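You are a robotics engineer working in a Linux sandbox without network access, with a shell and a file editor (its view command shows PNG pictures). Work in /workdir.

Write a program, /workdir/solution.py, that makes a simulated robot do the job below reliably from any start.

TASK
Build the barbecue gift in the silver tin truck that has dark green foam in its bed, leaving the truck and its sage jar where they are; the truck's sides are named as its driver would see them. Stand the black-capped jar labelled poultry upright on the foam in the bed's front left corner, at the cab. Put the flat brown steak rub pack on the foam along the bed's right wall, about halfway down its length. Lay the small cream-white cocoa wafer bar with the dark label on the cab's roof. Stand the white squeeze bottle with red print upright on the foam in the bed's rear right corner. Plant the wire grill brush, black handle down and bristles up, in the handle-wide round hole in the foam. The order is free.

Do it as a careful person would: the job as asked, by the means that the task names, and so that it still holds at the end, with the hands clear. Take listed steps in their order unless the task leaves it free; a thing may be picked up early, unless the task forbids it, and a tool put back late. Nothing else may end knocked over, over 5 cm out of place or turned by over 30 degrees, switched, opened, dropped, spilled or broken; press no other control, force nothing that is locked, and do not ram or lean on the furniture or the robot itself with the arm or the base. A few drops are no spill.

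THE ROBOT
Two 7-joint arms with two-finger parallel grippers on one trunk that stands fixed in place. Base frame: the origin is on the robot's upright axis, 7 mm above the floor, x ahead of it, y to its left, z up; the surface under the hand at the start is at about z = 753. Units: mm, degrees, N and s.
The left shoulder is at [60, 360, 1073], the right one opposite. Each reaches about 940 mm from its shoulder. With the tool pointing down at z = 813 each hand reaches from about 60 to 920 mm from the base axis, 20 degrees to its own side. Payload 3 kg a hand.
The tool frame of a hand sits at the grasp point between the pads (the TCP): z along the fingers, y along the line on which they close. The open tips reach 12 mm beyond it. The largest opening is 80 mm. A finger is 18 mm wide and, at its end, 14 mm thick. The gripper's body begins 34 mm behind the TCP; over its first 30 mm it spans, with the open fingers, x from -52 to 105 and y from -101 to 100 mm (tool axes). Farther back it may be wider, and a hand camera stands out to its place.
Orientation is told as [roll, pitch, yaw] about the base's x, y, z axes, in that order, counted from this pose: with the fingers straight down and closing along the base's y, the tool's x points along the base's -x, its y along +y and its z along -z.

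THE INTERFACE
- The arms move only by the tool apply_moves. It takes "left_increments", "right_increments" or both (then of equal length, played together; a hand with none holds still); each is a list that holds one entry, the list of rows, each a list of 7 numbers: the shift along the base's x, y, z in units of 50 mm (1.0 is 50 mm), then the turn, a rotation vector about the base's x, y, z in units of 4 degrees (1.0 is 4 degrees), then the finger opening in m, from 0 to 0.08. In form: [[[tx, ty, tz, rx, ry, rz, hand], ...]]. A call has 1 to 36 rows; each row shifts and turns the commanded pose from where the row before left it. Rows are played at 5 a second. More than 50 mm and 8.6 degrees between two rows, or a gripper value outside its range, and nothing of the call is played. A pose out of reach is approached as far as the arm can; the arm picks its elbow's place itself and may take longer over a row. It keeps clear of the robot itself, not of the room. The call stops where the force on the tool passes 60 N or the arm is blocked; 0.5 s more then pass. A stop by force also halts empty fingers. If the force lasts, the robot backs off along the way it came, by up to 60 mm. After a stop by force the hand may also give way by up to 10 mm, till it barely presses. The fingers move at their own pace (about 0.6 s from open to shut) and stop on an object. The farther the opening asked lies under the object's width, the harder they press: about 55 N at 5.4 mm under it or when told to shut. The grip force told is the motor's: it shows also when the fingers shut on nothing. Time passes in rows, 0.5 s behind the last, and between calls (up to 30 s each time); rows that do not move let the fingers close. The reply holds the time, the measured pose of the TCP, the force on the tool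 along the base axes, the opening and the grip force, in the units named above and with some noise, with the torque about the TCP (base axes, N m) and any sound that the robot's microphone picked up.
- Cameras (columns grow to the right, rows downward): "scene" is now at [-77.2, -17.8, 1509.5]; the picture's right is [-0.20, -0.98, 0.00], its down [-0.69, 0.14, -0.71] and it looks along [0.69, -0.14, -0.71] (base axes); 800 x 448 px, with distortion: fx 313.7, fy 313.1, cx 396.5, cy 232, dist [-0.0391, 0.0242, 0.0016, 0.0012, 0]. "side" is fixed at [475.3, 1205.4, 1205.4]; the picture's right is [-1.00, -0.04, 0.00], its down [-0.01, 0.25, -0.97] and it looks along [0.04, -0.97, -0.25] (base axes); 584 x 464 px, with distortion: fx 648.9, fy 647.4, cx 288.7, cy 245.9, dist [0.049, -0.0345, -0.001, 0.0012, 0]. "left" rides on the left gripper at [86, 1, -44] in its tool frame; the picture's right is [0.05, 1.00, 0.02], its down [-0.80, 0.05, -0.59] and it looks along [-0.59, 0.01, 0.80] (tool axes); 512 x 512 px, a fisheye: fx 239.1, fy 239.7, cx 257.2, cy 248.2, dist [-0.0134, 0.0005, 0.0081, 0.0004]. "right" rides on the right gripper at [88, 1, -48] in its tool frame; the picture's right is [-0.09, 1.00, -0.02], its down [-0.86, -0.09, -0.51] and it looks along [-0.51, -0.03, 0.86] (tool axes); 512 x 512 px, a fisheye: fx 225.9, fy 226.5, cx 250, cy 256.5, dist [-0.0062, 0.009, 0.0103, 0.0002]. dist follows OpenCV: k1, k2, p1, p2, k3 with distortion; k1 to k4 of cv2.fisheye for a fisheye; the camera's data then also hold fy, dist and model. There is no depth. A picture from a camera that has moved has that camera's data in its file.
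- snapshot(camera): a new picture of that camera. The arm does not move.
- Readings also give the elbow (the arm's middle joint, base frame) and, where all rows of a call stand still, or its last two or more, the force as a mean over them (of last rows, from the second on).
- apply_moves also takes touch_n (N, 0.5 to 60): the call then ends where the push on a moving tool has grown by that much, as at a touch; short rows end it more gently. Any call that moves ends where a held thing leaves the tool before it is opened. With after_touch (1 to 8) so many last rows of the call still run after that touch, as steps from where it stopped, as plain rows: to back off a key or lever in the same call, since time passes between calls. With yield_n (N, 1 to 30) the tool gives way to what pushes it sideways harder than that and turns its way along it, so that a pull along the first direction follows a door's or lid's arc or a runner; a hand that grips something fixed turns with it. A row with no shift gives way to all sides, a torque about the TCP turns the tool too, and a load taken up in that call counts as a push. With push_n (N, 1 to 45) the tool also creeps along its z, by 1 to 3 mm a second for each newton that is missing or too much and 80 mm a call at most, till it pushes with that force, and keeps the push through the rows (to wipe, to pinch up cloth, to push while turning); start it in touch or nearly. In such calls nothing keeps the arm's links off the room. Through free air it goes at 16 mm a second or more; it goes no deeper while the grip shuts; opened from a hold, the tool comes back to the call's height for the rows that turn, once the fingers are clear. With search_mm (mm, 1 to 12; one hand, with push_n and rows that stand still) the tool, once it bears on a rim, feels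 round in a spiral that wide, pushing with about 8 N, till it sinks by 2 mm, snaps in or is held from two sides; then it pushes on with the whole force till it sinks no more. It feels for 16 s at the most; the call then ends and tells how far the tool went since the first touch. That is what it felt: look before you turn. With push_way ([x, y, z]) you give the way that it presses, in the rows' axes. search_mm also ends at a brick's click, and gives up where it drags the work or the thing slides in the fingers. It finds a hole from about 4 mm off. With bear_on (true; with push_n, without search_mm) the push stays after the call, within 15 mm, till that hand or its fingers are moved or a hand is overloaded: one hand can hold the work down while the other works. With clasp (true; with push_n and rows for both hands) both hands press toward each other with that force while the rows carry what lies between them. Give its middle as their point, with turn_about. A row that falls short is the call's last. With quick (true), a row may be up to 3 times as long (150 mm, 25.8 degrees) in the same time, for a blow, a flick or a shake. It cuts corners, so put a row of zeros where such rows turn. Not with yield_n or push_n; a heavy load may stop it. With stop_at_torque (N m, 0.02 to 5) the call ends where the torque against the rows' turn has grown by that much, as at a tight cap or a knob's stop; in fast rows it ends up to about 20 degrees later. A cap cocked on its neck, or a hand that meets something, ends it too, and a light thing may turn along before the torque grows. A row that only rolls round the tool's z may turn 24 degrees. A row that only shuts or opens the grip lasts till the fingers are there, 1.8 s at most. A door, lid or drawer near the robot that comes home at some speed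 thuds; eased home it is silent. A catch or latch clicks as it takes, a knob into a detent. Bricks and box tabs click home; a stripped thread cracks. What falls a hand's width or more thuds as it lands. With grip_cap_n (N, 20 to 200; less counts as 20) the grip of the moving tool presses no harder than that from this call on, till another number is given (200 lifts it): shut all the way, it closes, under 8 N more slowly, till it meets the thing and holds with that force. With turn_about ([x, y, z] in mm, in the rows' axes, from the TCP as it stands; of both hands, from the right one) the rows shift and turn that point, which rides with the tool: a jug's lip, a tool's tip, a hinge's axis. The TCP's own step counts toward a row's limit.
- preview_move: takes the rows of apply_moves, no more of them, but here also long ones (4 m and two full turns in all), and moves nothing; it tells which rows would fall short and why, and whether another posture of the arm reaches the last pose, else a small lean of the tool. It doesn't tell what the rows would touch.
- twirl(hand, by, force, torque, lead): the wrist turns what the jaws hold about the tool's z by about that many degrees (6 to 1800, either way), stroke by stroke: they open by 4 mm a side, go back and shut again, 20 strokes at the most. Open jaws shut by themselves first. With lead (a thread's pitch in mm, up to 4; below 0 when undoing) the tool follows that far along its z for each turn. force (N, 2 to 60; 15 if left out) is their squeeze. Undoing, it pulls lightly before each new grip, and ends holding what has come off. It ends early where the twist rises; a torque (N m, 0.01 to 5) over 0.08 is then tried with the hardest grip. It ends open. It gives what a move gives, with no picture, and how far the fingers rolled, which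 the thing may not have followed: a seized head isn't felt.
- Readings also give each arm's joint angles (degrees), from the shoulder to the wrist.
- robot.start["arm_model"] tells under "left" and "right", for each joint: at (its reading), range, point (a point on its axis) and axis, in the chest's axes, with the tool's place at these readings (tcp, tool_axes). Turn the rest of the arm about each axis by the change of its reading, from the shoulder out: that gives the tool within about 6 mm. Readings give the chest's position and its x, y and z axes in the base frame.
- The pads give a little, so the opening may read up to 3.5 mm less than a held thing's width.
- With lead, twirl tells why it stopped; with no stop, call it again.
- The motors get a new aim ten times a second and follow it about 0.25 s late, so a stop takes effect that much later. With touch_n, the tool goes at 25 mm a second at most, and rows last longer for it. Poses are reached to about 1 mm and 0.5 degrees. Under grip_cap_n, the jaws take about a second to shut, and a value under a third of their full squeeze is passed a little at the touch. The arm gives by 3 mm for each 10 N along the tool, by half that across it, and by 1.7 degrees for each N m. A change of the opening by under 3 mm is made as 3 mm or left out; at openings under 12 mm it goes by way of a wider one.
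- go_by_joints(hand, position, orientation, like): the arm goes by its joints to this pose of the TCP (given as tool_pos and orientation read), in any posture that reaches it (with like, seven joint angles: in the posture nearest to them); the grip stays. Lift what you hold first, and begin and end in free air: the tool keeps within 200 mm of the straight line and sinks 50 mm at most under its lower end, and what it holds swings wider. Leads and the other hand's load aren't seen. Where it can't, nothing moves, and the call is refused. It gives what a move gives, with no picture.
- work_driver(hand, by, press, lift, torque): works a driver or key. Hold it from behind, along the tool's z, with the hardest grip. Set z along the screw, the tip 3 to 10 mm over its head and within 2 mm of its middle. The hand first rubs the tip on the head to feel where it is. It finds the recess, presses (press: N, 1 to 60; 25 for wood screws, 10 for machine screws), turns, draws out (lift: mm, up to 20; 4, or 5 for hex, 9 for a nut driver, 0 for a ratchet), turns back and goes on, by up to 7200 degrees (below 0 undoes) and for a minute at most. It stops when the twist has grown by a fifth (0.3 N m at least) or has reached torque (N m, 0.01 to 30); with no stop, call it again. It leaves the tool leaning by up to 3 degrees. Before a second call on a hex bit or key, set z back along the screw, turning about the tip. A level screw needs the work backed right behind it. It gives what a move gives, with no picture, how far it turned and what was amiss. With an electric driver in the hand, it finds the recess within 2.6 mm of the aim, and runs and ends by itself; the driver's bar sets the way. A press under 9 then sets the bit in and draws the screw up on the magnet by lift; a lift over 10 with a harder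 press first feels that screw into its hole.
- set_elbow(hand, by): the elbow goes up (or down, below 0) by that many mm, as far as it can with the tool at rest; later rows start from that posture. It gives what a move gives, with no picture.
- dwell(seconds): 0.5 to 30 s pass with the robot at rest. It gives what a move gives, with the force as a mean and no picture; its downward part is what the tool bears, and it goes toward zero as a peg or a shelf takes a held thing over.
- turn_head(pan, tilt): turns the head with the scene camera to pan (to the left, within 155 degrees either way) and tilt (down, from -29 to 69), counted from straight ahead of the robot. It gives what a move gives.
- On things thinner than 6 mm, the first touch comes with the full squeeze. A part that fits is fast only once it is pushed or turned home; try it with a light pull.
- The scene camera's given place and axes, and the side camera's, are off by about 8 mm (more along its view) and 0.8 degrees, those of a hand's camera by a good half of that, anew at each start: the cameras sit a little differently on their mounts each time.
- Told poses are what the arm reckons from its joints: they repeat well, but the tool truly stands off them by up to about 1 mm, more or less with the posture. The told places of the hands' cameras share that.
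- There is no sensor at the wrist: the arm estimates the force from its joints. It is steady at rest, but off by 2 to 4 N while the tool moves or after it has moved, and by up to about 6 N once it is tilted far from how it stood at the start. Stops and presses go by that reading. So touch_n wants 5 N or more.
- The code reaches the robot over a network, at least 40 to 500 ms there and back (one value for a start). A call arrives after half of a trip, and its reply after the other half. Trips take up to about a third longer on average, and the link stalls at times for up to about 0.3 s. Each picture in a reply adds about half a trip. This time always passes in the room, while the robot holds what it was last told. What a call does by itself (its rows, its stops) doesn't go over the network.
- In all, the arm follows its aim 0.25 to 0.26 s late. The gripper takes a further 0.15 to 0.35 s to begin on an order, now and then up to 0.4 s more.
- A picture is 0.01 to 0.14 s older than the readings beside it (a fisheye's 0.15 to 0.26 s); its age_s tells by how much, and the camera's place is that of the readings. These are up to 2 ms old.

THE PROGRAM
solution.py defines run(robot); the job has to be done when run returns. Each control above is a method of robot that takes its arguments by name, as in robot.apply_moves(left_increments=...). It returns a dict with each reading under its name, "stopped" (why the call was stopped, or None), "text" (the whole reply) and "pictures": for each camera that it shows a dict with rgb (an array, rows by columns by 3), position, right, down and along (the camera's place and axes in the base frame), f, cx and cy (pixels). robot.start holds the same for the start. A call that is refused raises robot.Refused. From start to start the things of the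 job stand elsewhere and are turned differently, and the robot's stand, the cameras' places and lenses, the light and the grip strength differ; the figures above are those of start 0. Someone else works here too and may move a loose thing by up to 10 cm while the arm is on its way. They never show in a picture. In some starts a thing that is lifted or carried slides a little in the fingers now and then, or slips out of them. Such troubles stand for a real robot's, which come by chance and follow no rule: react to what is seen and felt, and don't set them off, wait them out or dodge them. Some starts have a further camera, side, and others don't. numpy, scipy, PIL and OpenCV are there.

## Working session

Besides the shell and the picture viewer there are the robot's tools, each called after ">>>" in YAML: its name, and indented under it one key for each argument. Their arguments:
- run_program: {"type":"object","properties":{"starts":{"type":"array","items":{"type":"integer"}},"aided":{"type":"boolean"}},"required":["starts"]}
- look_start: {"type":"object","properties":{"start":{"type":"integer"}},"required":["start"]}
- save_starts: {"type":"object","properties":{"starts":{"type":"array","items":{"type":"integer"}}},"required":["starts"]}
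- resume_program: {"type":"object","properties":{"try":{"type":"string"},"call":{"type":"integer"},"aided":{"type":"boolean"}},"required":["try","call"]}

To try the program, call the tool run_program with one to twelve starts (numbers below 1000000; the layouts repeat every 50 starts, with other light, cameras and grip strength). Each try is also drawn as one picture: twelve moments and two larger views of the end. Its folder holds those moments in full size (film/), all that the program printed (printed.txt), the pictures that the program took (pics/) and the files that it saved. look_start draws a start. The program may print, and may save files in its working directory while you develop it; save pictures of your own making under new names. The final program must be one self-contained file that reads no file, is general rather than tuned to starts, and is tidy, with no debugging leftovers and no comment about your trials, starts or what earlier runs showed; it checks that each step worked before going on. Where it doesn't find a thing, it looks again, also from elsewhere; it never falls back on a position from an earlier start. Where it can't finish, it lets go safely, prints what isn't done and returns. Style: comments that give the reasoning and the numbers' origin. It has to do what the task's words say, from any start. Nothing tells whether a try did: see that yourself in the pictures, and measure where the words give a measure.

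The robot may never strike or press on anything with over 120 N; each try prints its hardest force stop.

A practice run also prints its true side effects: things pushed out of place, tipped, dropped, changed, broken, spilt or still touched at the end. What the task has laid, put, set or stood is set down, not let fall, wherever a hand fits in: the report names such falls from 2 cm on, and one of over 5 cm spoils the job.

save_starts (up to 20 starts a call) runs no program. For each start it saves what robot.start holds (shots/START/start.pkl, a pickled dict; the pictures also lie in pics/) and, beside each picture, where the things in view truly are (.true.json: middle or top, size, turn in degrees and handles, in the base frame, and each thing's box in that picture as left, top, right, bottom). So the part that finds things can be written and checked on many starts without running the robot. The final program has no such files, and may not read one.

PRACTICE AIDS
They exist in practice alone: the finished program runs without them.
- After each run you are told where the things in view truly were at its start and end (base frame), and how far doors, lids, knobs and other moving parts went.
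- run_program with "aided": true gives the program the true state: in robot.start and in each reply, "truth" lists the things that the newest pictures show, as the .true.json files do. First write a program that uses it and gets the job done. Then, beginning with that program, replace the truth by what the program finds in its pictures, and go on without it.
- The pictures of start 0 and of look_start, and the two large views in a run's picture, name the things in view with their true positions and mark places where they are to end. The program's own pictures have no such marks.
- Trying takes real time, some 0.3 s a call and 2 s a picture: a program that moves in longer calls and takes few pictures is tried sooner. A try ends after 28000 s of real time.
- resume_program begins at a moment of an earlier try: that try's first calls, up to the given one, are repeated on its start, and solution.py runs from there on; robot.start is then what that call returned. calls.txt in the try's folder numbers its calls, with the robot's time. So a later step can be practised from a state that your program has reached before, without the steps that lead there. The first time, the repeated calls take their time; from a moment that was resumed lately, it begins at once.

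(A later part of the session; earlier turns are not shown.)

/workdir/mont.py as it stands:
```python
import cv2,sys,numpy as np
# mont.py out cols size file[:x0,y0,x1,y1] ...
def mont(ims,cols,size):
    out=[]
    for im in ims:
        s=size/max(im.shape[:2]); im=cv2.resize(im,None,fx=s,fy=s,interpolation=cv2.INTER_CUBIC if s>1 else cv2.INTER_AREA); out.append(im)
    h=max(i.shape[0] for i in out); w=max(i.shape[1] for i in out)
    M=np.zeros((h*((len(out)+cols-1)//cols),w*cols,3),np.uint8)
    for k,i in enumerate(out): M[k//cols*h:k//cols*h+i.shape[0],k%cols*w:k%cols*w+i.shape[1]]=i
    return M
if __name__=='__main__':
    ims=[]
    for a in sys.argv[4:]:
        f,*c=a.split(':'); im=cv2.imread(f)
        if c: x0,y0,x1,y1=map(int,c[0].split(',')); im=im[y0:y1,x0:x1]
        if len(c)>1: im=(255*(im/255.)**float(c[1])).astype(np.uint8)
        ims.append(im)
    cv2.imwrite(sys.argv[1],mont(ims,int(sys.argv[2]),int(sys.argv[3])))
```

>>> run_program:
  starts: [31,32,33,34,35,36]

```text
start 31: the program ran to its end; ended at 779 s after 392 calls; force stops 0; side effects: none; picture: runs/028_start31/film.png
truly, at the start (base frame, mm): poultry jar middle [583.0, 301.0, 813.0], turned 147.0 degrees; truck bed's front left corner top [798.0, 77.0, 809.0], turned 62.0 degrees; steak rub pack middle [415.0, -209.0, 814.0], turned 159.0 degrees; truck bed's right side top [845.0, 18.0, 814.0], turned 62.0 degrees; cocoa candy bar middle [343.0, 360.0, 773.0], turned -19.0 degrees; gift truck roof top [846.0, 107.0, 887.0], turned 62.0 degrees; squeeze bottle middle [585.0, -221.0, 852.0], turned -20.0 degrees; truck bed's rear right corner top [792.0, -50.0, 811.0], turned 62.0 degrees; grill brush middle [395.0, -23.0, 779.0], turned -99.0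 degrees; round foam hole top [782.0, 43.0, 783.0], turned 62.0 degrees; nozzle tip cap middle [585.0, -221.0, 976.0], turned -20.0 degrees; cap tether middle [604.0, -215.0, 951.0]; nozzle cap middle [585.0, -221.0, 952.0], turned -20.0 degrees; jar cap middle [742.0, -31.0, 903.0], turned -120.0 degrees; jar cap middle [583.0, 301.0, 855.0], turned 147.0 degrees; sage jar middle [742.0, -31.0, 861.0], turned -120.0 degrees
truly, at the end (base frame, mm): poultry jar middle [796.0, 76.0, 856.0], turned 87.0 degrees; truck bed's front left corner top [797.0, 75.0, 809.0], turned 62.0 degrees; steak rub pack middle [840.0, -3.0, 862.0], turned -117.0 degrees; truck bed's right side top [844.0, 16.0, 814.0], turned 62.0 degrees; cocoa candy bar middle [847.0, 105.0, 894.0], turned 152.0 degrees; gift truck roof top [845.0, 105.0, 887.0], turned 62.0 degrees; squeeze bottle middle [793.0, -55.0, 897.0], turned -7.0 degrees; grill brush middle [805.0, 56.0, 958.0], turned 33.0 degrees; round foam hole top [781.0, 41.0, 783.0], turned 62.0 degrees; glue gun switch middle [616.0, -694.0, 865.0], slid to 0.0 (shut 0.0, open 9.0); hot glue stick middle [632.0, -688.0, 853.0], turned 49.0 degrees; hot glue gun middle [608.0, -697.0, 820.0], turned 22.0 degrees; glue gun trigger middle [608.0, -697.0, 803.0], turned to -0.0 degrees (shut 0.0, open 26.0); box lid middle [648.0, 640.0, 863.0], turned -99.0 degrees; stick-on gift bow middle [610.0, 487.0, 777.0], turned -89.0 degrees; glue gun board middle [570.0, -714.0, 768.0], turned -96.0 degrees
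truly, parts that move: glue gun switch slides from 0 (shut) to 9 (open) mm: 0 at the start, 0 to 0 on the way, 0 at the end; glue gun trigger turns from 0 (shut) to 26 (open) degrees: -0 at the start, -0 to -0 on the way, -0 at the end; gift truck front left wheel turns from 0 (shut) to 360 (open) degrees: -0 at the start, -5.6 to 0.2 on the way, -5.6 at the end; gift truck rear left wheel turns from 0 (shut) to 360 (open) degrees: -0 at the start, -5.6 to 0.2 on the way, -5.6 at the end; gift truck rear right wheel turns from 0 (shut) to 360 (open) degrees: 0.1 at the start, 0.1 to 0.5 on the way, 0.2 at the end
Setback: the steak rub pack slipped out of the fingers
Setback: it didn't come to stand

start 32: the program ran to its end; ended at 626 s after 289 calls; force stops 0; side effects: none; picture: runs/028_start32/film.png
truly, at the start (base frame, mm): poultry jar middle [592.0, 183.0, 803.0], turned 132.0 degrees; truck bed's front left corner top [815.0, 166.0, 799.0], turned 74.0 degrees; steak rub pack middle [558.0, -205.0, 804.0], turned 21.0 degrees; truck bed's right side top [872.0, 117.0, 804.0], turned 74.0 degrees; cocoa candy bar middle [317.0, 73.0, 762.0], turned 35.0 degrees; gift truck roof top [855.0, 205.0, 877.0], turned 74.0 degrees; squeeze bottle middle [672.0, -203.0, 841.0], turned -79.0 degrees; truck bed's rear right corner top [834.0, 39.0, 801.0], turned 74.0 degrees; grill brush middle [436.0, -22.0, 769.0], turned -87.0 degrees; round foam hole top [806.0, 129.0, 773.0], turned 74.0 degrees; nozzle tip cap middle [672.0, -203.0, 965.0], turned -79.0 degrees; nozzle cap middle [672.0, -203.0, 942.0], turned -79.0 degrees; cap tether middle [687.0, -217.0, 941.0]; jar cap middle [592.0, 183.0, 844.0], turned 132.0 degrees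; paper shred tuft middle [642.0, -290.0, 766.0]; nougat multipack middle [720.0, 349.0, 764.0], turned 5.0 degrees
truly, at the end (base frame, mm): poultry jar middle [815.0, 161.0, 846.0], turned -170.0 degrees; truck bed's front left corner top [815.0, 162.0, 799.0], turned 74.0 degrees; steak rub pack middle [872.0, 95.0, 852.0], turned 75.0 degrees; truck bed's right side top [874.0, 113.0, 804.0], turned 74.0 degrees; cocoa candy bar middle [859.0, 203.0, 883.0], turned -16.0 degrees; gift truck roof top [856.0, 202.0, 877.0], turned 74.0 degrees; squeeze bottle middle [837.0, 33.0, 886.0], turned -66.0 degrees; truck bed's rear right corner top [836.0, 35.0, 801.0], turned 74.0 degrees; grill brush middle [829.0, 145.0, 947.0], turned 44.0 degrees; round foam hole top [807.0, 124.0, 773.0], turned 74.0 degrees; box lid middle [546.0, 650.0, 845.0], turned -92.0 degrees; stick-on gift bow middle [596.0, 506.0, 766.0], turned -114.0 degrees; gift box middle [546.0, 650.0, 801.0], turned -92.0 degrees; foil heart bag middle [755.0, 417.0, 768.0], turned 5.0 degrees; nougat multipack middle [720.0, 349.0, 764.0], turned 5.0 degrees; wooden heart middle [637.0, -544.0, 759.0], turned -14.0 degrees
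truly, parts that move: gift truck front left wheel turns from 0 (shut) to 360 (open) degrees: -0 at the start, -5.6 to 0.2 on the way, -5.6 at the end; glue gun switch slides from 0 (shut) to 9 (open) mm: 0 at the start, 0 to 0 on the way, 0 at the end; gift truck rear left wheel turns from 0 (shut) to 360 (open) degrees: -0 at the start, -5.6 to 0.1 on the way, -5.6 at the end; glue gun trigger turns from 0 (shut) to 26 (open) degrees: -0 at the start, -0 to -0 on the way, -0 at the end; gift truck rear right wheel turns from 0 (shut) to 360 (open) degrees: 0.1 at the start, -6 to 0.1 on the way, -6 at the end

start 33: the program ran to its end; ended at 512 s after 271 calls; force stops 0; side effects: none; picture: runs/028_start33/film.png
truly, at the start (base frame, mm): poultry jar middle [518.0, -19.0, 805.0], turned -24.0 degrees; truck bed's front left corner top [783.0, -39.0, 801.0], turned 65.0 degrees; steak rub pack middle [409.0, -261.0, 806.0], turned -42.0 degrees; truck bed's right side top [832.0, -97.0, 806.0], turned 65.0 degrees; cocoa candy bar middle [464.0, 218.0, 765.0], turned -78.0 degrees; gift truck roof top [829.0, -7.0, 879.0], turned 65.0 degrees; squeeze bottle middle [605.0, -356.0, 844.0], turned 47.0 degrees; truck bed's rear right corner top [782.0, -167.0, 803.0], turned 65.0 degrees; grill brush middle [379.0, -143.0, 771.0], turned -91.0 degrees; round foam hole top [768.0, -74.0, 775.0], turned 65.0 degrees; nozzle tip cap middle [605.0, -356.0, 967.0], turned 47.0 degrees; cap tether middle [608.0, -335.0, 943.0]; nozzle cap middle [605.0, -356.0, 944.0], turned 47.0 degrees; jar cap middle [518.0, -19.0, 847.0], turned -24.0 degrees; jar cap middle [731.0, -149.0, 895.0], turned -117.0 degrees; jar cap middle [646.0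, -472.0, 847.0], turned -94.0 degrees
truly, at the end (base frame, mm): poultry jar middle [785.0, -41.0, 848.0], turned -65.0 degrees; truck bed's front left corner top [786.0, -41.0, 801.0], turned 65.0 degrees; steak rub pack middle [827.0, -118.0, 854.0], turned -116.0 degrees; truck bed's right side top [835.0, -99.0, 806.0], turned 65.0 degrees; cocoa candy bar middle [835.0, -8.0, 886.0], turned 155.0 degrees; gift truck roof top [832.0, -9.0, 879.0], turned 64.0 degrees; squeeze bottle middle [786.0, -171.0, 889.0], turned 54.0 degrees; truck bed's rear right corner top [784.0, -169.0, 803.0], turned 65.0 degrees; grill brush middle [795.0, -59.0, 949.0], turned 35.0 degrees; round foam hole top [771.0, -76.0, 775.0], turned 65.0 degrees; box lid middle [636.0, 471.0, 848.0], turned -41.0 degrees; glue gun switch middle [634.0, -817.0, 857.0], slid to 0.0 (shut 0.0, open 9.0); hot glue stick middle [650.0, -810.0, 845.0], turned 52.0 degrees; gift box middle [636.0, 471.0, 803.0], turned -41.0 degrees; hot glue gun middle [627.0, -821.0, 811.0], turned 25.0 degrees; wooden heart middle [451.0, -672.0, 761.0], turned -74.0 degrees
truly, parts that move: glue gun trigger turns from 0 (shut) to 26 (open) degrees: -0 at the start, -0 to -0 on the way, -0 at the end; gift truck front left wheel turns from 0 (shut) to 360 (open) degrees: -0 at the start, -0 to 5.6 on the way, 5.6 at the end; glue gun switch slides from 0 (shut) to 9 (open) mm: 0 at the start, 0 to 0 on the way, 0 at the end; gift truck rear left wheel turns from 0 (shut) to 360 (open) degrees: -0 at the start, -0 to 5.6 on the way, 5.6 at the end; gift truck rear right wheel turns from 0 (shut) to 360 (open) degrees: -5.6 at the start, -5.7 to -5.6 on the way, -5.7 at the end

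start 34: the program ran to its end; ended at 647 s after 366 calls; force stops 0; side effects: none; picture: runs/028_start34/film.png
truly, at the start (base frame, mm): poultry jar middle [536.0, 167.0, 806.0], turned 136.0 degrees; truck bed's front left corner top [775.0, 137.0, 802.0], turned 65.0 degrees; steak rub pack middle [359.0, -354.0, 807.0], turned 150.0 degrees; truck bed's right side top [825.0, 80.0, 807.0], turned 65.0 degrees; cocoa candy bar middle [342.0, 186.0, 766.0], turned -60.0 degrees; gift truck roof top [821.0, 170.0, 880.0], turned 65.0 degrees; squeeze bottle middle [615.0, -16.0, 845.0], turned 16.0 degrees; truck bed's rear right corner top [776.0, 9.0, 804.0], turned 65.0 degrees; grill brush middle [365.0, 27.0, 772.0], turned -74.0 degrees; round foam hole top [761.0, 102.0, 776.0], turned 65.0 degrees; nozzle tip cap middle [615.0, -16.0, 968.0], turned 16.0 degrees; nozzle cap middle [615.0, -16.0, 945.0], turned 16.0 degrees; cap tether middle [628.0, 0.0, 944.0]; jar cap middle [536.0, 167.0, 848.0], turned 136.0 degrees; jar cap middle [664.0, -306.0, 848.0], turned -118.0 degrees; jar cap middle [677.0, -379.0, 848.0], turned -109.0 degrees
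truly, at the end (base frame, mm): poultry jar middle [776.0, 134.0, 850.0], turned 171.0 degrees; truck bed's front left corner top [775.0, 133.0, 802.0], turned 66.0 degrees; steak rub pack middle [821.0, 57.0, 855.0], turned -114.0 degrees; truck bed's right side top [826.0, 77.0, 807.0], turned 66.0 degrees; cocoa candy bar middle [825.0, 169.0, 887.0], turned 155.0 degrees; gift truck roof top [821.0, 167.0, 880.0], turned 66.0 degrees; squeeze bottle middle [778.0, 1.0, 890.0], turned -8.0 degrees; truck bed's rear right corner top [776.0, 6.0, 804.0], turned 66.0 degrees; grill brush middle [786.0, 116.0, 950.0], turned 36.0 degrees; round foam hole top [762.0, 98.0, 776.0], turned 66.0 degrees; glue gun switch middle [635.0, -643.0, 858.0], slid to 0.0 (shut 0.0, open 9.0); hot glue stick middle [651.0, -636.0, 846.0], turned 52.0 degrees; stick-on gift bow middle [562.0, 543.0, 770.0], turned -49.0 degrees; hot glue gun middle [628.0, -646.0, 812.0], turned 25.0 degrees; glue gun trigger middle [628.0, -646.0, 796.0], turned to -0.0 degrees (shut 0.0, open 26.0); box lid middle [640.0, 673.0, 851.0], turned -83.0 degrees
truly, parts that move: glue gun switch slides from 0 (shut) to 9 (open) mm: 0 at the start, 0 to 0 on the way, 0 at the end; glue gun trigger turns from 0 (shut) to 26 (open) degrees: -0 at the start, -0 to -0 on the way, -0 at the end; gift truck front left wheel turns from 0 (shut) to 360 (open) degrees: -0 at the start, -5.7 to -0 on the way, -5.7 at the end; gift truck rear left wheel turns from 0 (shut) to 360 (open) degrees: -0 at the start, -5.7 to -0 on the way, -5.7 at the end; gift truck rear right wheel turns from 0 (shut) to 360 (open) degrees: -5.6 at the start, -5.6 to -5.6 on the way, -5.6 at the end
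Setback: it didn't come to stand

start 35: the program ran to its end; ended at 454 s after 265 calls; force stops 0; side effects: none; picture: runs/028_start35/film.png
truly, at the start (base frame, mm): poultry jar middle [612.0, 316.0, 806.0], turned 171.0 degrees; truck bed's front left corner top [780.0, 219.0, 802.0], turned 70.0 degrees; steak rub pack middle [568.0, -89.0, 807.0], turned 144.0 degrees; truck bed's right side top [834.0, 166.0, 807.0], turned 70.0 degrees; cocoa candy bar middle [323.0, 375.0, 766.0], turned -131.0 degrees; gift truck roof top [823.0, 256.0, 880.0], turned 70.0 degrees; squeeze bottle middle [673.0, -130.0, 845.0], turned -146.0 degrees; truck bed's rear right corner top [790.0, 92.0, 804.0], turned 70.0 degrees; grill brush middle [393.0, 59.0, 772.0], turned -92.0 degrees; round foam hole top [769.0, 183.0, 776.0], turned 70.0 degrees; nozzle tip cap middle [673.0, -130.0, 968.0], turned -146.0 degrees; cap tether middle [666.0, -150.0, 944.0]; nozzle cap middle [673.0, -130.0, 945.0], turned -146.0 degrees; jar cap middle [612.0, 316.0, 848.0], turned 171.0 degrees; stick-on gift bow middle [560.0, 576.0, 770.0], turned -48.0 degrees; nougat multipack middle [699.0, 409.0, 768.0], turned 1.0 degrees
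truly, at the end (base frame, mm): poultry jar middle [779.0, 213.0, 849.0], turned 167.0 degrees; truck bed's front left corner top [779.0, 214.0, 802.0], turned 70.0 degrees; steak rub pack middle [831.0, 142.0, 855.0], turned 70.0 degrees; truck bed's right side top [834.0, 161.0, 807.0], turned 70.0 degrees; cocoa candy bar middle [825.0, 250.0, 887.0], turned -20.0 degrees; gift truck roof top [822.0, 251.0, 880.0], turned 70.0 degrees; squeeze bottle middle [791.0, 83.0, 890.0], turned -123.0 degrees; truck bed's rear right corner top [791.0, 86.0, 804.0], turned 70.0 degrees; grill brush middle [794.0, 195.0, 950.0], turned 36.0 degrees; round foam hole top [768.0, 177.0, 776.0], turned 70.0 degrees; stick-on gift bow middle [560.0, 576.0, 770.0], turned -48.0 degrees; box lid middle [509.0, 734.0, 856.0], turned -116.0 degrees; glue gun switch middle [700.0, -569.0, 858.0], slid to 0.0 (shut 0.0, open 9.0); nougat multipack middle [699.0, 409.0, 768.0], turned 1.0 degrees; foil heart bag middle [738.0, 474.0, 771.0], turned 1.0 degrees; gift box middle [509.0, 734.0, 808.0], turned -116.0 degrees
truly, parts that move: glue gun switch slides from 0 (shut) to 9 (open) mm: 0 at the start, 0 to 0 on the way, 0 at the end; gift truck front left wheel turns from 0 (shut) to 360 (open) degrees: -0 at the start, -5.6 to 5.6 on the way, -5.6 at the end; gift truck rear left wheel turns from 0 (shut) to 360 (open) degrees: -0 at the start, -0 to 5.6 on the way, 5.6 at the end; glue gun trigger turns from 0 (shut) to 26 (open) degrees: -0 at the start, -0 to -0 on the way, -0 at the end; gift truck rear right wheel turns from 0 (shut) to 360 (open) degrees: 5.6 at the start, 5.6 to 5.6 on the way, 5.6 at the end; thermometer needle turns from 0 (shut) to 240 (open) degrees: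 12 at the start, 12 to 12 on the way, 12 at the end

start 36: the program ran to its end; ended at 565 s after 301 calls; force stops 0; side effects: none; picture: runs/028_start36/film.png
truly, at the start (base frame, mm): poultry jar middle [600.0, 145.0, 805.0], turned -104.0 degrees; truck bed's front left corner top [815.0, 52.0, 801.0], turned 64.0 degrees; steak rub pack middle [305.0, -221.0, 806.0], turned 128.0 degrees; truck bed's right side top [863.0, -6.0, 806.0], turned 64.0 degrees; cocoa candy bar middle [500.0, 95.0, 765.0], turned 176.0 degrees; gift truck roof top [861.0, 84.0, 879.0], turned 64.0 degrees; squeeze bottle middle [598.0, -211.0, 844.0], turned 6.0 degrees; truck bed's rear right corner top [811.0, -75.0, 803.0], turned 64.0 degrees; grill brush middle [406.0, -35.0, 771.0], turned -86.0 degrees; round foam hole top [800.0, 17.0, 775.0], turned 64.0 degrees; nozzle tip cap middle [598.0, -211.0, 967.0], turned 6.0 degrees; cap tether middle [614.0, -197.0, 943.0]; nozzle cap middle [598.0, -211.0, 944.0], turned 6.0 degrees; jar cap middle [600.0, 145.0, 847.0], turned -104.0 degrees; nougat multipack middle [754.0, 250.0, 767.0], turned -5.0 degrees; jar cap middle [761.0, -57.0, 895.0], turned -118.0 degrees
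truly, at the end (base frame, mm): poultry jar middle [816.0, 54.0, 848.0], turned -145.0 degrees; truck bed's front left corner top [817.0, 54.0, 801.0], turned 64.0 degrees; steak rub pack middle [860.0, -22.0, 854.0], turned -116.0 degrees; truck bed's right side top [865.0, -4.0, 806.0], turned 64.0 degrees; cocoa candy bar middle [865.0, 83.0, 885.0], turned 154.0 degrees; gift truck roof top [864.0, 85.0, 879.0], turned 64.0 degrees; squeeze bottle middle [816.0, -76.0, 888.0], turned 26.0 degrees; truck bed's rear right corner top [814.0, -74.0, 803.0], turned 64.0 degrees; grill brush middle [827.0, 36.0, 949.0], turned 34.0 degrees; round foam hole top [802.0, 19.0, 775.0], turned 64.0 degrees; box lid middle [599.0, 564.0, 852.0], turned -93.0 degrees; glue gun switch middle [651.0, -723.0, 857.0], slid to 0.0 (shut 0.0, open 9.0); hot glue stick middle [668.0, -716.0, 845.0], turned 50.0 degrees; gift box middle [599.0, 564.0, 805.0], turned -93.0 degrees; hot glue gun middle [644.0, -726.0, 811.0], turned 24.0 degrees; glue gun trigger middle [644.0, -726.0, 794.0], turned to -0.0 degrees (shut 0.0, open 26.0)
truly, parts that move: glue gun switch slides from 0 (shut) to 9 (open) mm: 0 at the start, 0 to 0 on the way, 0 at the end; glue gun trigger turns from 0 (shut) to 26 (open) degrees: -0 at the start, -0 to -0 on the way, -0 at the end; gift truck front left wheel turns from 0 (shut) to 360 (open) degrees: -0 at the start, -0 to 5.7 on the way, 5.7 at the end; gift truck rear left wheel turns from 0 (shut) to 360 (open) degrees: -0 at the start, -0 to 5.7 on the way, 5.7 at the end; gift truck rear right wheel turns from 0 (shut) to 360 (open) degrees: 5.6 at the start, 5.6 to 5.6 on the way, 5.6 at the end
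```

```bash
cd /workdir; cat ends.py; python3 ends.py 28
```

```text
import sys,glob,cv2,numpy as np
from mont import mont
ims=[]
for d in sorted(glob.glob('runs/%03d_*'%int(sys.argv[1]))):
    f=sorted(glob.glob(d+'/pics/*left.png'))[-1]; im=cv2.imread(f)[40:400,76:436]
    im=cv2.resize((255*(im/255.)**.75).astype(np.uint8),(420,420),interpolation=cv2.INTER_CUBIC); cv2.putText(im,d[9:],(5,18),0,.6,(0,160,0),2); ims.append(im)
cv2.imwrite('v/a.png',mont(ims,3,420))
```

View /workdir/v/a.png

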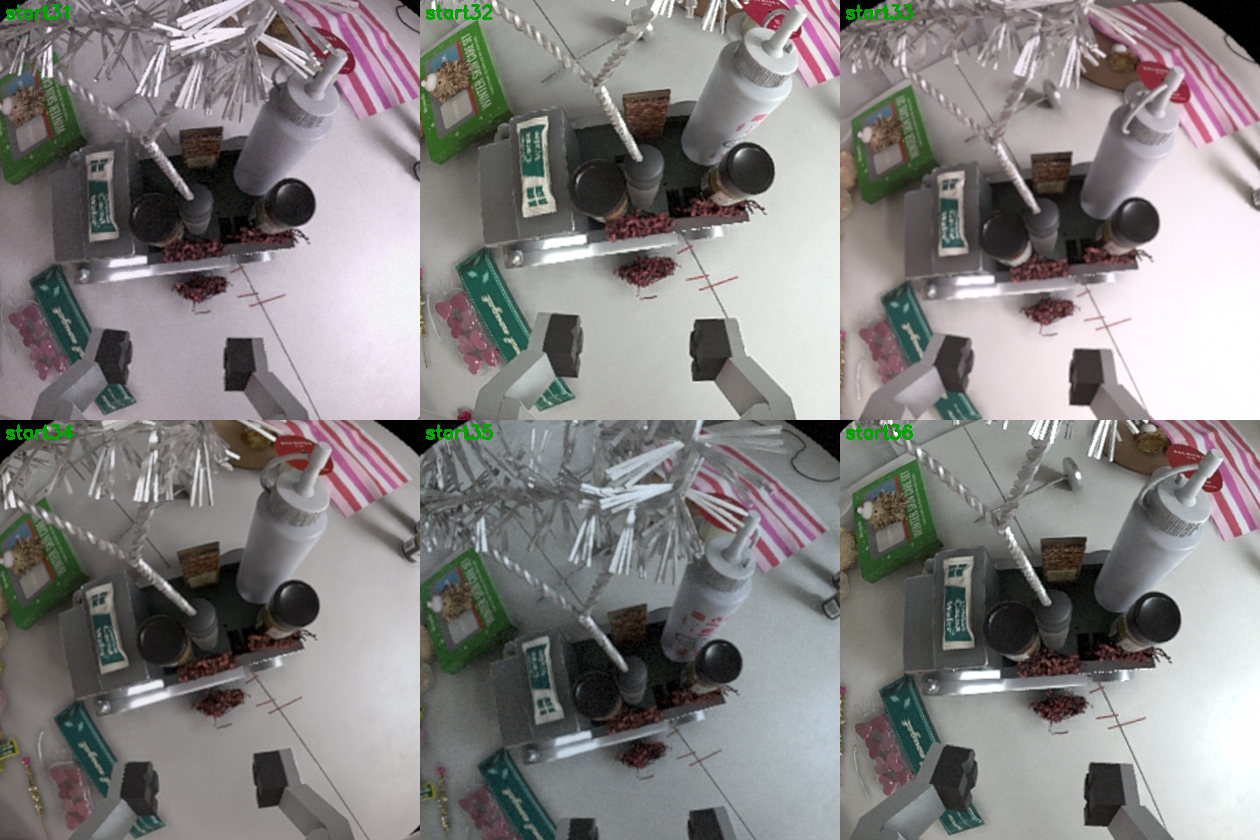

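>>> run_program:
  starts: [37,38,39,40,41,42]

```text
start 37: the program ran to its end; ended at 493 s after 272 calls; force stops 0; side effects: none; picture: runs/029_start37/film.png
truly, at the start (base frame, mm): poultry jar middle [590.0, 233.0, 798.0], turned -116.0 degrees; truck bed's front left corner top [830.0, 63.0, 794.0], turned 63.0 degrees; steak rub pack middle [500.0, -261.0, 799.0], turned -107.0 degrees; truck bed's right side top [877.0, 4.0, 799.0], turned 63.0 degrees; cocoa candy bar middle [339.0, 258.0, 757.0], turned -174.0 degrees; gift truck roof top [877.0, 93.0, 872.0], turned 63.0 degrees; squeeze bottle middle [674.0, -166.0, 836.0], turned -120.0 degrees; truck bed's rear right corner top [825.0, -65.0, 796.0], turned 63.0 degrees; grill brush middle [425.0, -20.0, 763.0], turned -99.0 degrees; nozzle tip cap middle [674.0, -166.0, 960.0], turned -120.0 degrees; cap tether middle [676.0, -186.0, 935.0]; nozzle cap middle [674.0, -166.0, 936.0], turned -120.0 degrees; jar cap middle [590.0, 233.0, 839.0], turned -116.0 degrees; jar cap middle [775.0, -46.0, 887.0], turned -119.0 degrees; jar cap middle [690.0, -377.0, 839.0], turned -90.0 degrees; sage jar middle [775.0, -46.0, 846.0], turned -119.0 degrees
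truly, at the end (base frame, mm): poultry jar middle [828.0, 61.0, 840.0], turned -173.0 degrees; truck bed's front left corner top [829.0, 61.0, 793.0], turned 63.0 degrees; steak rub pack middle [871.0, -16.0, 846.0], turned -117.0 degrees; truck bed's right side top [876.0, 2.0, 798.0], turned 63.0 degrees; cocoa candy bar middle [880.0, 93.0, 878.0], turned -28.0 degrees; gift truck roof top [876.0, 91.0, 871.0], turned 63.0 degrees; squeeze bottle middle [826.0, -69.0, 881.0], turned -132.0 degrees; truck bed's rear right corner top [824.0, -67.0, 795.0], turned 63.0 degrees; grill brush middle [839.0, 42.0, 941.0], turned 33.0 degrees; glue gun switch middle [654.0, -710.0, 849.0], slid to 0.0 (shut 0.0, open 9.0); box lid middle [675.0, 578.0, 843.0], turned -114.0 degrees; hot glue stick middle [671.0, -703.0, 838.0], turned 49.0 degrees; stick-on gift bow middle [583.0, 464.0, 761.0], turned -52.0 degrees; hot glue gun middle [647.0, -713.0, 804.0], turned 23.0 degrees; glue gun trigger middle [647.0, -713.0, 787.0], turned to -0.0 degrees (shut 0.0, open 26.0); glue gun board middle [609.0, -730.0, 752.0], turned -95.0 degrees
truly, parts that move: glue gun switch slides from 0 (shut) to 9 (open) mm: 0 at the start, 0 to 0 on the way, 0 at the end; glue gun trigger turns from 0 (shut) to 26 (open) degrees: -0 at the start, -0 to -0 on the way, -0 at the end; gift truck front left wheel turns from 0 (shut) to 360 (open) degrees: -0 at the start, -5.6 to -0 on the way, -5.6 at the end; gift truck rear left wheel turns from 0 (shut) to 360 (open) degrees: -0 at the start, -5.6 to -0 on the way, -5.6 at the end; gift truck front right wheel turns from 0 (shut) to 360 (open) degrees: -0 at the start, -5.6 to -0 on the way, -5.6 at the end; gift truck rear right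 wheel turns from 0 (shut) to 360 (open) degrees: -5.6 at the start, -5.6 to -5.6 on the way, -5.6 at the end
Setback: the cocoa wafer bar isn't where it was

start 38: the program ran to its end; ended at 599 s after 284 calls; force stops 0; side effects: none; picture: runs/029_start38/film.png
truly, at the start (base frame, mm): poultry jar middle [545.0, 196.0, 808.0], turned 170.0 degrees; truck bed's front left corner top [789.0, 115.0, 804.0], turned 67.0 degrees; steak rub pack middle [492.0, -169.0, 809.0], turned -164.0 degrees; truck bed's right side top [840.0, 60.0, 809.0], turned 67.0 degrees; cocoa candy bar middle [316.0, 315.0, 768.0], turned -98.0 degrees; gift truck roof top [834.0, 149.0, 882.0], turned 67.0 degrees; squeeze bottle middle [601.0, -199.0, 847.0], turned -148.0 degrees; truck bed's rear right corner top [792.0, -12.0, 806.0], turned 67.0 degrees; grill brush middle [383.0, -46.0, 774.0], turned -99.0 degrees; round foam hole top [775.0, 80.0, 778.0], turned 67.0 degrees; nozzle tip cap middle [601.0, -199.0, 971.0], turned -148.0 degrees; cap tether middle [593.0, -218.0, 946.0]; nozzle cap middle [601.0, -199.0, 947.0], turned -148.0 degrees; jar cap middle [545.0, 196.0, 850.0], turned 170.0 degrees; jar cap middle [741.0, 4.0, 898.0], turned -115.0 degrees; stick-on gift bow middle [547.0, 468.0, 772.0], turned -139.0 degrees
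truly, at the end (base frame, mm): poultry jar middle [787.0, 112.0, 851.0], turned -153.0 degrees; truck bed's front left corner top [787.0, 112.0, 804.0], turned 67.0 degrees; steak rub pack middle [834.0, 38.0, 857.0], turned -113.0 degrees; truck bed's right side top [838.0, 57.0, 809.0], turned 67.0 degrees; cocoa candy bar middle [836.0, 150.0, 889.0], turned 157.0 degrees; gift truck roof top [833.0, 147.0, 882.0], turned 67.0 degrees; squeeze bottle middle [793.0, -16.0, 892.0], turned -126.0 degrees; truck bed's rear right corner top [791.0, -15.0, 806.0], turned 67.0 degrees; grill brush middle [798.0, 95.0, 952.0], turned 37.0 degrees; round foam hole top [774.0, 77.0, 778.0], turned 67.0 degrees; box lid middle [566.0, 629.0, 856.0], turned -86.0 degrees; glue gun switch middle [667.0, -667.0, 860.0], slid to 0.0 (shut 0.0, open 9.0); stick-on gift bow middle [547.0, 468.0, 772.0], turned -139.0 degrees; hot glue stick middle [682.0, -660.0, 848.0], turned 53.0 degrees; gift box middle [566.0, 629.0, 809.0], turned -86.0 degrees; hot glue gun middle [659.0, -671.0, 814.0], turned 27.0 degrees
truly, parts that move: glue gun switch slides from 0 (shut) to 9 (open) mm: 0 at the start, 0 to 0 on the way, 0 at the end; glue gun trigger turns from 0 (shut) to 26 (open) degrees: -0 at the start, -0 to -0 on the way, -0 at the end; gift truck front left wheel turns from 0 (shut) to 360 (open) degrees: -0 at the start, -5.6 to -0 on the way, -5.6 at the end; gift truck rear left wheel turns from 0 (shut) to 360 (open) degrees: -0 at the start, -5.6 to -0 on the way, -5.6 at the end; gift truck rear right wheel turns from 0 (shut) to 360 (open) degrees: -5.6 at the start, -5.6 to -5.6 on the way, -5.6 at the end

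start 39: the program ran to its end; ended at 496 s after 261 calls; force stops 0; side effects: none; picture: runs/029_start39/film.png
truly, at the start (base frame, mm): poultry jar middle [495.0, 157.0, 815.0], turned 30.0 degrees; truck bed's front left corner top [733.0, 132.0, 811.0], turned 68.0 degrees; steak rub pack middle [453.0, -165.0, 816.0], turned 175.0 degrees; truck bed's right side top [785.0, 77.0, 816.0], turned 68.0 degrees; cocoa candy bar middle [292.0, 136.0, 775.0], turned -170.0 degrees; gift truck roof top [777.0, 166.0, 889.0], turned 68.0 degrees; squeeze bottle middle [558.0, -48.0, 854.0], turned 92.0 degrees; truck bed's rear right corner top [739.0, 4.0, 813.0], turned 68.0 degrees; grill brush middle [341.0, -10.0, 781.0], turned -74.0 degrees; round foam hole top [721.0, 96.0, 785.0], turned 68.0 degrees; nozzle tip cap middle [558.0, -48.0, 977.0], turned 92.0 degrees; nozzle cap middle [558.0, -48.0, 954.0], turned 92.0 degrees; cap tether middle [545.0, -32.0, 953.0]; jar cap middle [687.0, 19.0, 905.0], turned -114.0 degrees; jar cap middle [638.0, -322.0, 857.0], turned -157.0 degrees; sage jar middle [687.0, 19.0, 863.0], turned -114.0 degrees
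truly, at the end (base frame, mm): poultry jar middle [732.0, 130.0, 859.0], turned 68.0 degrees; truck bed's front left corner top [732.0, 129.0, 811.0], turned 68.0 degrees; steak rub pack middle [782.0, 54.0, 864.0], turned 68.0 degrees; truck bed's right side top [785.0, 74.0, 816.0], turned 68.0 degrees; cocoa candy bar middle [781.0, 164.0, 896.0], turned -22.0 degrees; gift truck roof top [776.0, 164.0, 889.0], turned 68.0 degrees; squeeze bottle middle [741.0, 0.0, 899.0], turned 84.0 degrees; truck bed's rear right corner top [738.0, 2.0, 813.0], turned 68.0 degrees; grill brush middle [744.0, 112.0, 959.0], turned 38.0 degrees; round foam hole top [720.0, 93.0, 785.0], turned 68.0 degrees; glue gun switch middle [627.0, -654.0, 867.0], slid to 0.0 (shut 0.0, open 9.0); hot glue stick middle [643.0, -646.0, 855.0], turned 54.0 degrees; box lid middle [555.0, 659.0, 862.0], turned -98.0 degrees; stick-on gift bow middle [470.0, 458.0, 779.0], turned -133.0 degrees; hot glue gun middle [620.0, -658.0, 821.0], turned 28.0 degrees; glue gun trigger middle [620.0, -657.0, 805.0], turned to -0.0 degrees (shut 0.0, open 26.0)
truly, parts that move: glue gun switch slides from 0 (shut) to 9 (open) mm: 0 at the start, 0 to 0 on the way, 0 at the end; glue gun trigger turns from 0 (shut) to 26 (open) degrees: -0 at the start, -0 to -0 on the way, -0 at the end; gift truck front left wheel turns from 0 (shut) to 360 (open) degrees: -0 at the start, -5.6 to -0 on the way, -5.6 at the end; gift truck rear left wheel turns from 0 (shut) to 360 (open) degrees: -0 at the start, -5.6 to -0 on the way, -5.6 at the end; gift truck rear right wheel turns from 0 (shut) to 360 (open) degrees: -5.6 at the start, -5.6 to -5.6 on the way, -5.6 at the end

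start 40: the program ran to its end; ended at 538 s after 294 calls; force stops 0; side effects: none; picture: runs/029_start40/film.png
truly, at the start (base frame, mm): poultry jar middle [501.0, 111.0, 800.0], turned 92.0 degrees; truck bed's front left corner top [766.0, 133.0, 796.0], turned 73.0 degrees; steak rub pack middle [545.0, -233.0, 801.0], turned -38.0 degrees; truck bed's right side top [822.0, 83.0, 801.0], turned 73.0 degrees; cocoa candy bar middle [251.0, 119.0, 759.0], turned 15.0 degrees; gift truck roof top [807.0, 171.0, 874.0], turned 73.0 degrees; squeeze bottle middle [602.0, -207.0, 838.0], turned -9.0 degrees; truck bed's rear right corner top [782.0, 6.0, 798.0], turned 73.0 degrees; grill brush middle [381.0, -61.0, 766.0], turned -84.0 degrees; round foam hole top [756.0, 96.0, 770.0], turned 73.0 degrees; nozzle tip cap middle [602.0, -207.0, 962.0], turned -9.0 degrees; cap tether middle [620.0, -197.0, 938.0]; nozzle cap middle [602.0, -207.0, 939.0], turned -9.0 degrees; jar cap middle [501.0, 111.0, 841.0], turned 92.0 degrees; jar cap middle [710.0, -320.0, 841.0], turned -126.0 degrees; jar cap middle [711.0, -396.0, 841.0], turned -121.0 degrees
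truly, at the end (base frame, mm): poultry jar middle [766.0, 135.0, 843.0], turned 121.0 degrees; truck bed's front left corner top [766.0, 135.0, 796.0], turned 73.0 degrees; steak rub pack middle [822.0, 64.0, 849.0], turned 73.0 degrees; truck bed's right side top [823.0, 85.0, 801.0], turned 73.0 degrees; cocoa candy bar middle [812.0, 174.0, 880.0], turned 163.0 degrees; gift truck roof top [808.0, 174.0, 874.0], turned 73.0 degrees; squeeze bottle middle [785.0, 7.0, 883.0], turned 3.0 degrees; grill brush middle [779.0, 119.0, 944.0], turned 43.0 degrees; round foam hole top [757.0, 98.0, 770.0], turned 73.0 degrees; box lid middle [537.0, 620.0, 850.0], turned -99.0 degrees; stick-on gift bow middle [498.0, 418.0, 763.0], turned -106.0 degrees; gift box middle [537.0, 620.0, 801.0], turned -99.0 degrees; glue gun switch middle [725.0, -658.0, 851.0], slid to 0.0 (shut 0.0, open 9.0); wooden heart middle [551.0, -586.0, 756.0], turned -23.0 degrees; hot glue stick middle [740.0, -649.0, 840.0], turned 59.0 degrees; hot glue gun middle [718.0, -663.0, 806.0], turned 33.0 degrees
truly, parts that move: glue gun switch slides from 0 (shut) to 9 (open) mm: 0 at the start, 0 to 0 on the way, 0 at the end; gift truck front left wheel turns from 0 (shut) to 360 (open) degrees: -0 at the start, -0.3 to 5.6 on the way, 5.6 at the end; gift truck rear left wheel turns from 0 (shut) to 360 (open) degrees: -0 at the start, -0.2 to 5.6 on the way, 5.6 at the end; glue gun trigger turns from 0 (shut) to 26 (open) degrees: -0 at the start, -0 to -0 on the way, -0 at the end; gift truck front right wheel turns from 0 (shut) to 360 (open) degrees: -0 at the start, -0.3 to -0 on the way, -0.2 at the end; gift truck rear right wheel turns from 0 (shut) to 360 (open) degrees: -0.2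 at the start, -0.2 to 5.6 on the way, 5.6 at the end

start 41: the program ran to its end; ended at 475 s after 271 calls; force stops 0; side effects: none; picture: runs/029_start41/film.png
truly, at the start (base frame, mm): poultry jar middle [477.0, 517.0, 810.0], turned 88.0 degrees; truck bed's front left corner top [755.0, 290.0, 806.0], turned 75.0 degrees; steak rub pack middle [571.0, -107.0, 811.0], turned 151.0 degrees; truck bed's right side top [813.0, 242.0, 811.0], turned 75.0 degrees; cocoa candy bar middle [389.0, 358.0, 770.0], turned -60.0 degrees; gift truck roof top [795.0, 330.0, 884.0], turned 75.0 degrees; squeeze bottle middle [629.0, -17.0, 849.0], turned -98.0 degrees; truck bed's rear right corner top [776.0, 164.0, 808.0], turned 75.0 degrees; grill brush middle [390.0, 95.0, 776.0], turned -68.0 degrees; round foam hole top [747.0, 253.0, 780.0], turned 75.0 degrees; nozzle tip cap middle [629.0, -17.0, 972.0], turned -98.0 degrees; cap tether middle [638.0, -35.0, 948.0]; nozzle cap middle [629.0, -17.0, 949.0], turned -98.0 degrees; jar cap middle [701.0, -156.0, 852.0], turned -89.0 degrees; jar cap middle [723.0, -244.0, 852.0], turned -61.0 degrees; garlic jar middle [701.0, -156.0, 810.0], turned -89.0 degrees
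truly, at the end (base frame, mm): poultry jar middle [754.0, 287.0, 853.0], turned 73.0 degrees; steak rub pack middle [809.0, 220.0, 859.0], turned 75.0 degrees; truck bed's right side top [812.0, 239.0, 811.0], turned 75.0 degrees; cocoa candy bar middle [796.0, 328.0, 891.0], turned 164.0 degrees; gift truck roof top [794.0, 328.0, 884.0], turned 75.0 degrees; squeeze bottle middle [775.0, 158.0, 894.0], turned -83.0 degrees; truck bed's rear right corner top [775.0, 162.0, 808.0], turned 75.0 degrees; grill brush middle [766.0, 270.0, 954.0], turned 45.0 degrees; nougat multipack middle [655.0, 469.0, 772.0], turned 9.0 degrees; stick-on gift bow middle [414.0, 639.0, 774.0], turned -127.0 degrees; foil heart bag middle [692.0, 541.0, 775.0], turned 6.0 degrees; box lid middle [537.0, 750.0, 859.0], turned -93.0 degrees; jar cap middle [754.0, 287.0, 895.0], turned 73.0 degrees; gift truck front left wheel middle [739.0, 390.0, 789.0], turned to -5.6 degrees (shut 0.0, open 360.0); white chenille stem middle [696.0, 599.0, 766.0], turned -75.0 degrees; gift box middle [537.0, 750.0, 811.0], turned -93.0 degrees
truly, parts that move: glue gun switch slides from 0 (shut) to 9 (open) mm: 0 at the start, 0 to 0 on the way, 0 at the end; gift truck front left wheel turns from 0 (shut) to 360 (open) degrees: -0 at the start, -5.6 to -0 on the way, -5.6 at the end; gift truck rear left wheel turns from 0 (shut) to 360 (open) degrees: -0 at the start, -5.6 to -0 on the way, -5.6 at the end; gift truck front right wheel turns from 0 (shut) to 360 (open) degrees: -0 at the start, -5.6 to -0 on the way, -5.6 at the end; gift truck rear right wheel turns from 0 (shut) to 360 (open) degrees: -5.6 at the start, -5.6 to -5.6 on the way, -5.6 at the end

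start 42: the program ran to its end; ended at 519 s after 258 calls; force stops 0; side effects: none; picture: runs/029_start42/film.png
truly, at the start (base frame, mm): poultry jar middle [611.0, 198.0, 808.0], turned -73.0 degrees; truck bed's front left corner top [779.0, 142.0, 804.0], turned 67.0 degrees; steak rub pack middle [331.0, -258.0, 809.0], turned -131.0 degrees; truck bed's right side top [830.0, 86.0, 809.0], turned 67.0 degrees; cocoa candy bar middle [374.0, 165.0, 767.0], turned -1.0 degrees; gift truck roof top [823.0, 176.0, 882.0], turned 67.0 degrees; squeeze bottle middle [706.0, -199.0, 846.0], turned -55.0 degrees; truck bed's rear right corner top [783.0, 14.0, 806.0], turned 67.0 degrees; grill brush middle [378.0, -11.0, 774.0], turned -97.0 degrees; round foam hole top [766.0, 106.0, 778.0], turned 67.0 degrees; nozzle tip cap middle [706.0, -199.0, 970.0], turned -55.0 degrees; nozzle cap middle [706.0, -199.0, 947.0], turned -55.0 degrees; cap tether middle [725.0, -206.0, 946.0]; jar cap middle [611.0, 198.0, 850.0], turned -73.0 degrees; jar cap middle [668.0, -317.0, 850.0], turned -70.0 degrees; jar cap middle [732.0, 30.0, 898.0], turned -115.0 degrees
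truly, at the end (base frame, mm): poultry jar middle [778.0, 138.0, 851.0], turned -64.0 degrees; truck bed's front left corner top [778.0, 138.0, 804.0], turned 67.0 degrees; steak rub pack middle [826.0, 67.0, 857.0], turned -113.0 degrees; truck bed's right side top [830.0, 83.0, 809.0], turned 67.0 degrees; cocoa candy bar middle [826.0, 173.0, 888.0], turned 157.0 degrees; gift truck roof top [823.0, 173.0, 882.0], turned 67.0 degrees; squeeze bottle middle [785.0, 8.0, 891.0], turned -64.0 degrees; truck bed's rear right corner top [783.0, 10.0, 806.0], turned 67.0 degrees; grill brush middle [787.0, 119.0, 952.0], turned 37.0 degrees; round foam hole top [765.0, 102.0, 778.0], turned 67.0 degrees; box lid middle [589.0, 618.0, 850.0], turned -26.0 degrees; stick-on gift bow middle [483.0, 497.0, 771.0], turned -146.0 degrees; glue gun switch middle [662.0, -642.0, 859.0], slid to 0.0 (shut 0.0, open 9.0); hot glue stick middle [678.0, -634.0, 848.0], turned 54.0 degrees; gift box middle [589.0, 618.0, 806.0], turned -26.0 degrees; hot glue gun middle [655.0, -646.0, 814.0], turned 27.0 degrees
truly, parts that move: glue gun switch slides from 0 (shut) to 9 (open) mm: 0 at the start, 0 to 0 on the way, 0 at the end; glue gun trigger turns from 0 (shut) to 26 (open) degrees: -0 at the start, -0 to -0 on the way, -0 at the end; gift truck front left wheel turns from 0 (shut) to 360 (open) degrees: -0 at the start, -5.6 to 0.6 on the way, -5.6 at the end; gift truck rear left wheel turns from 0 (shut) to 360 (open) degrees: -0 at the start, -5.8 to 0.6 on the way, -5.8 at the end; gift truck rear right wheel turns from 0 (shut) to 360 (open) degrees: 0.6 at the start, -5.7 to 0.6 on the way, -5.7 at the end
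```

```bash
cd /workdir; python3 ends.py 29
```

```text
(no output)
```

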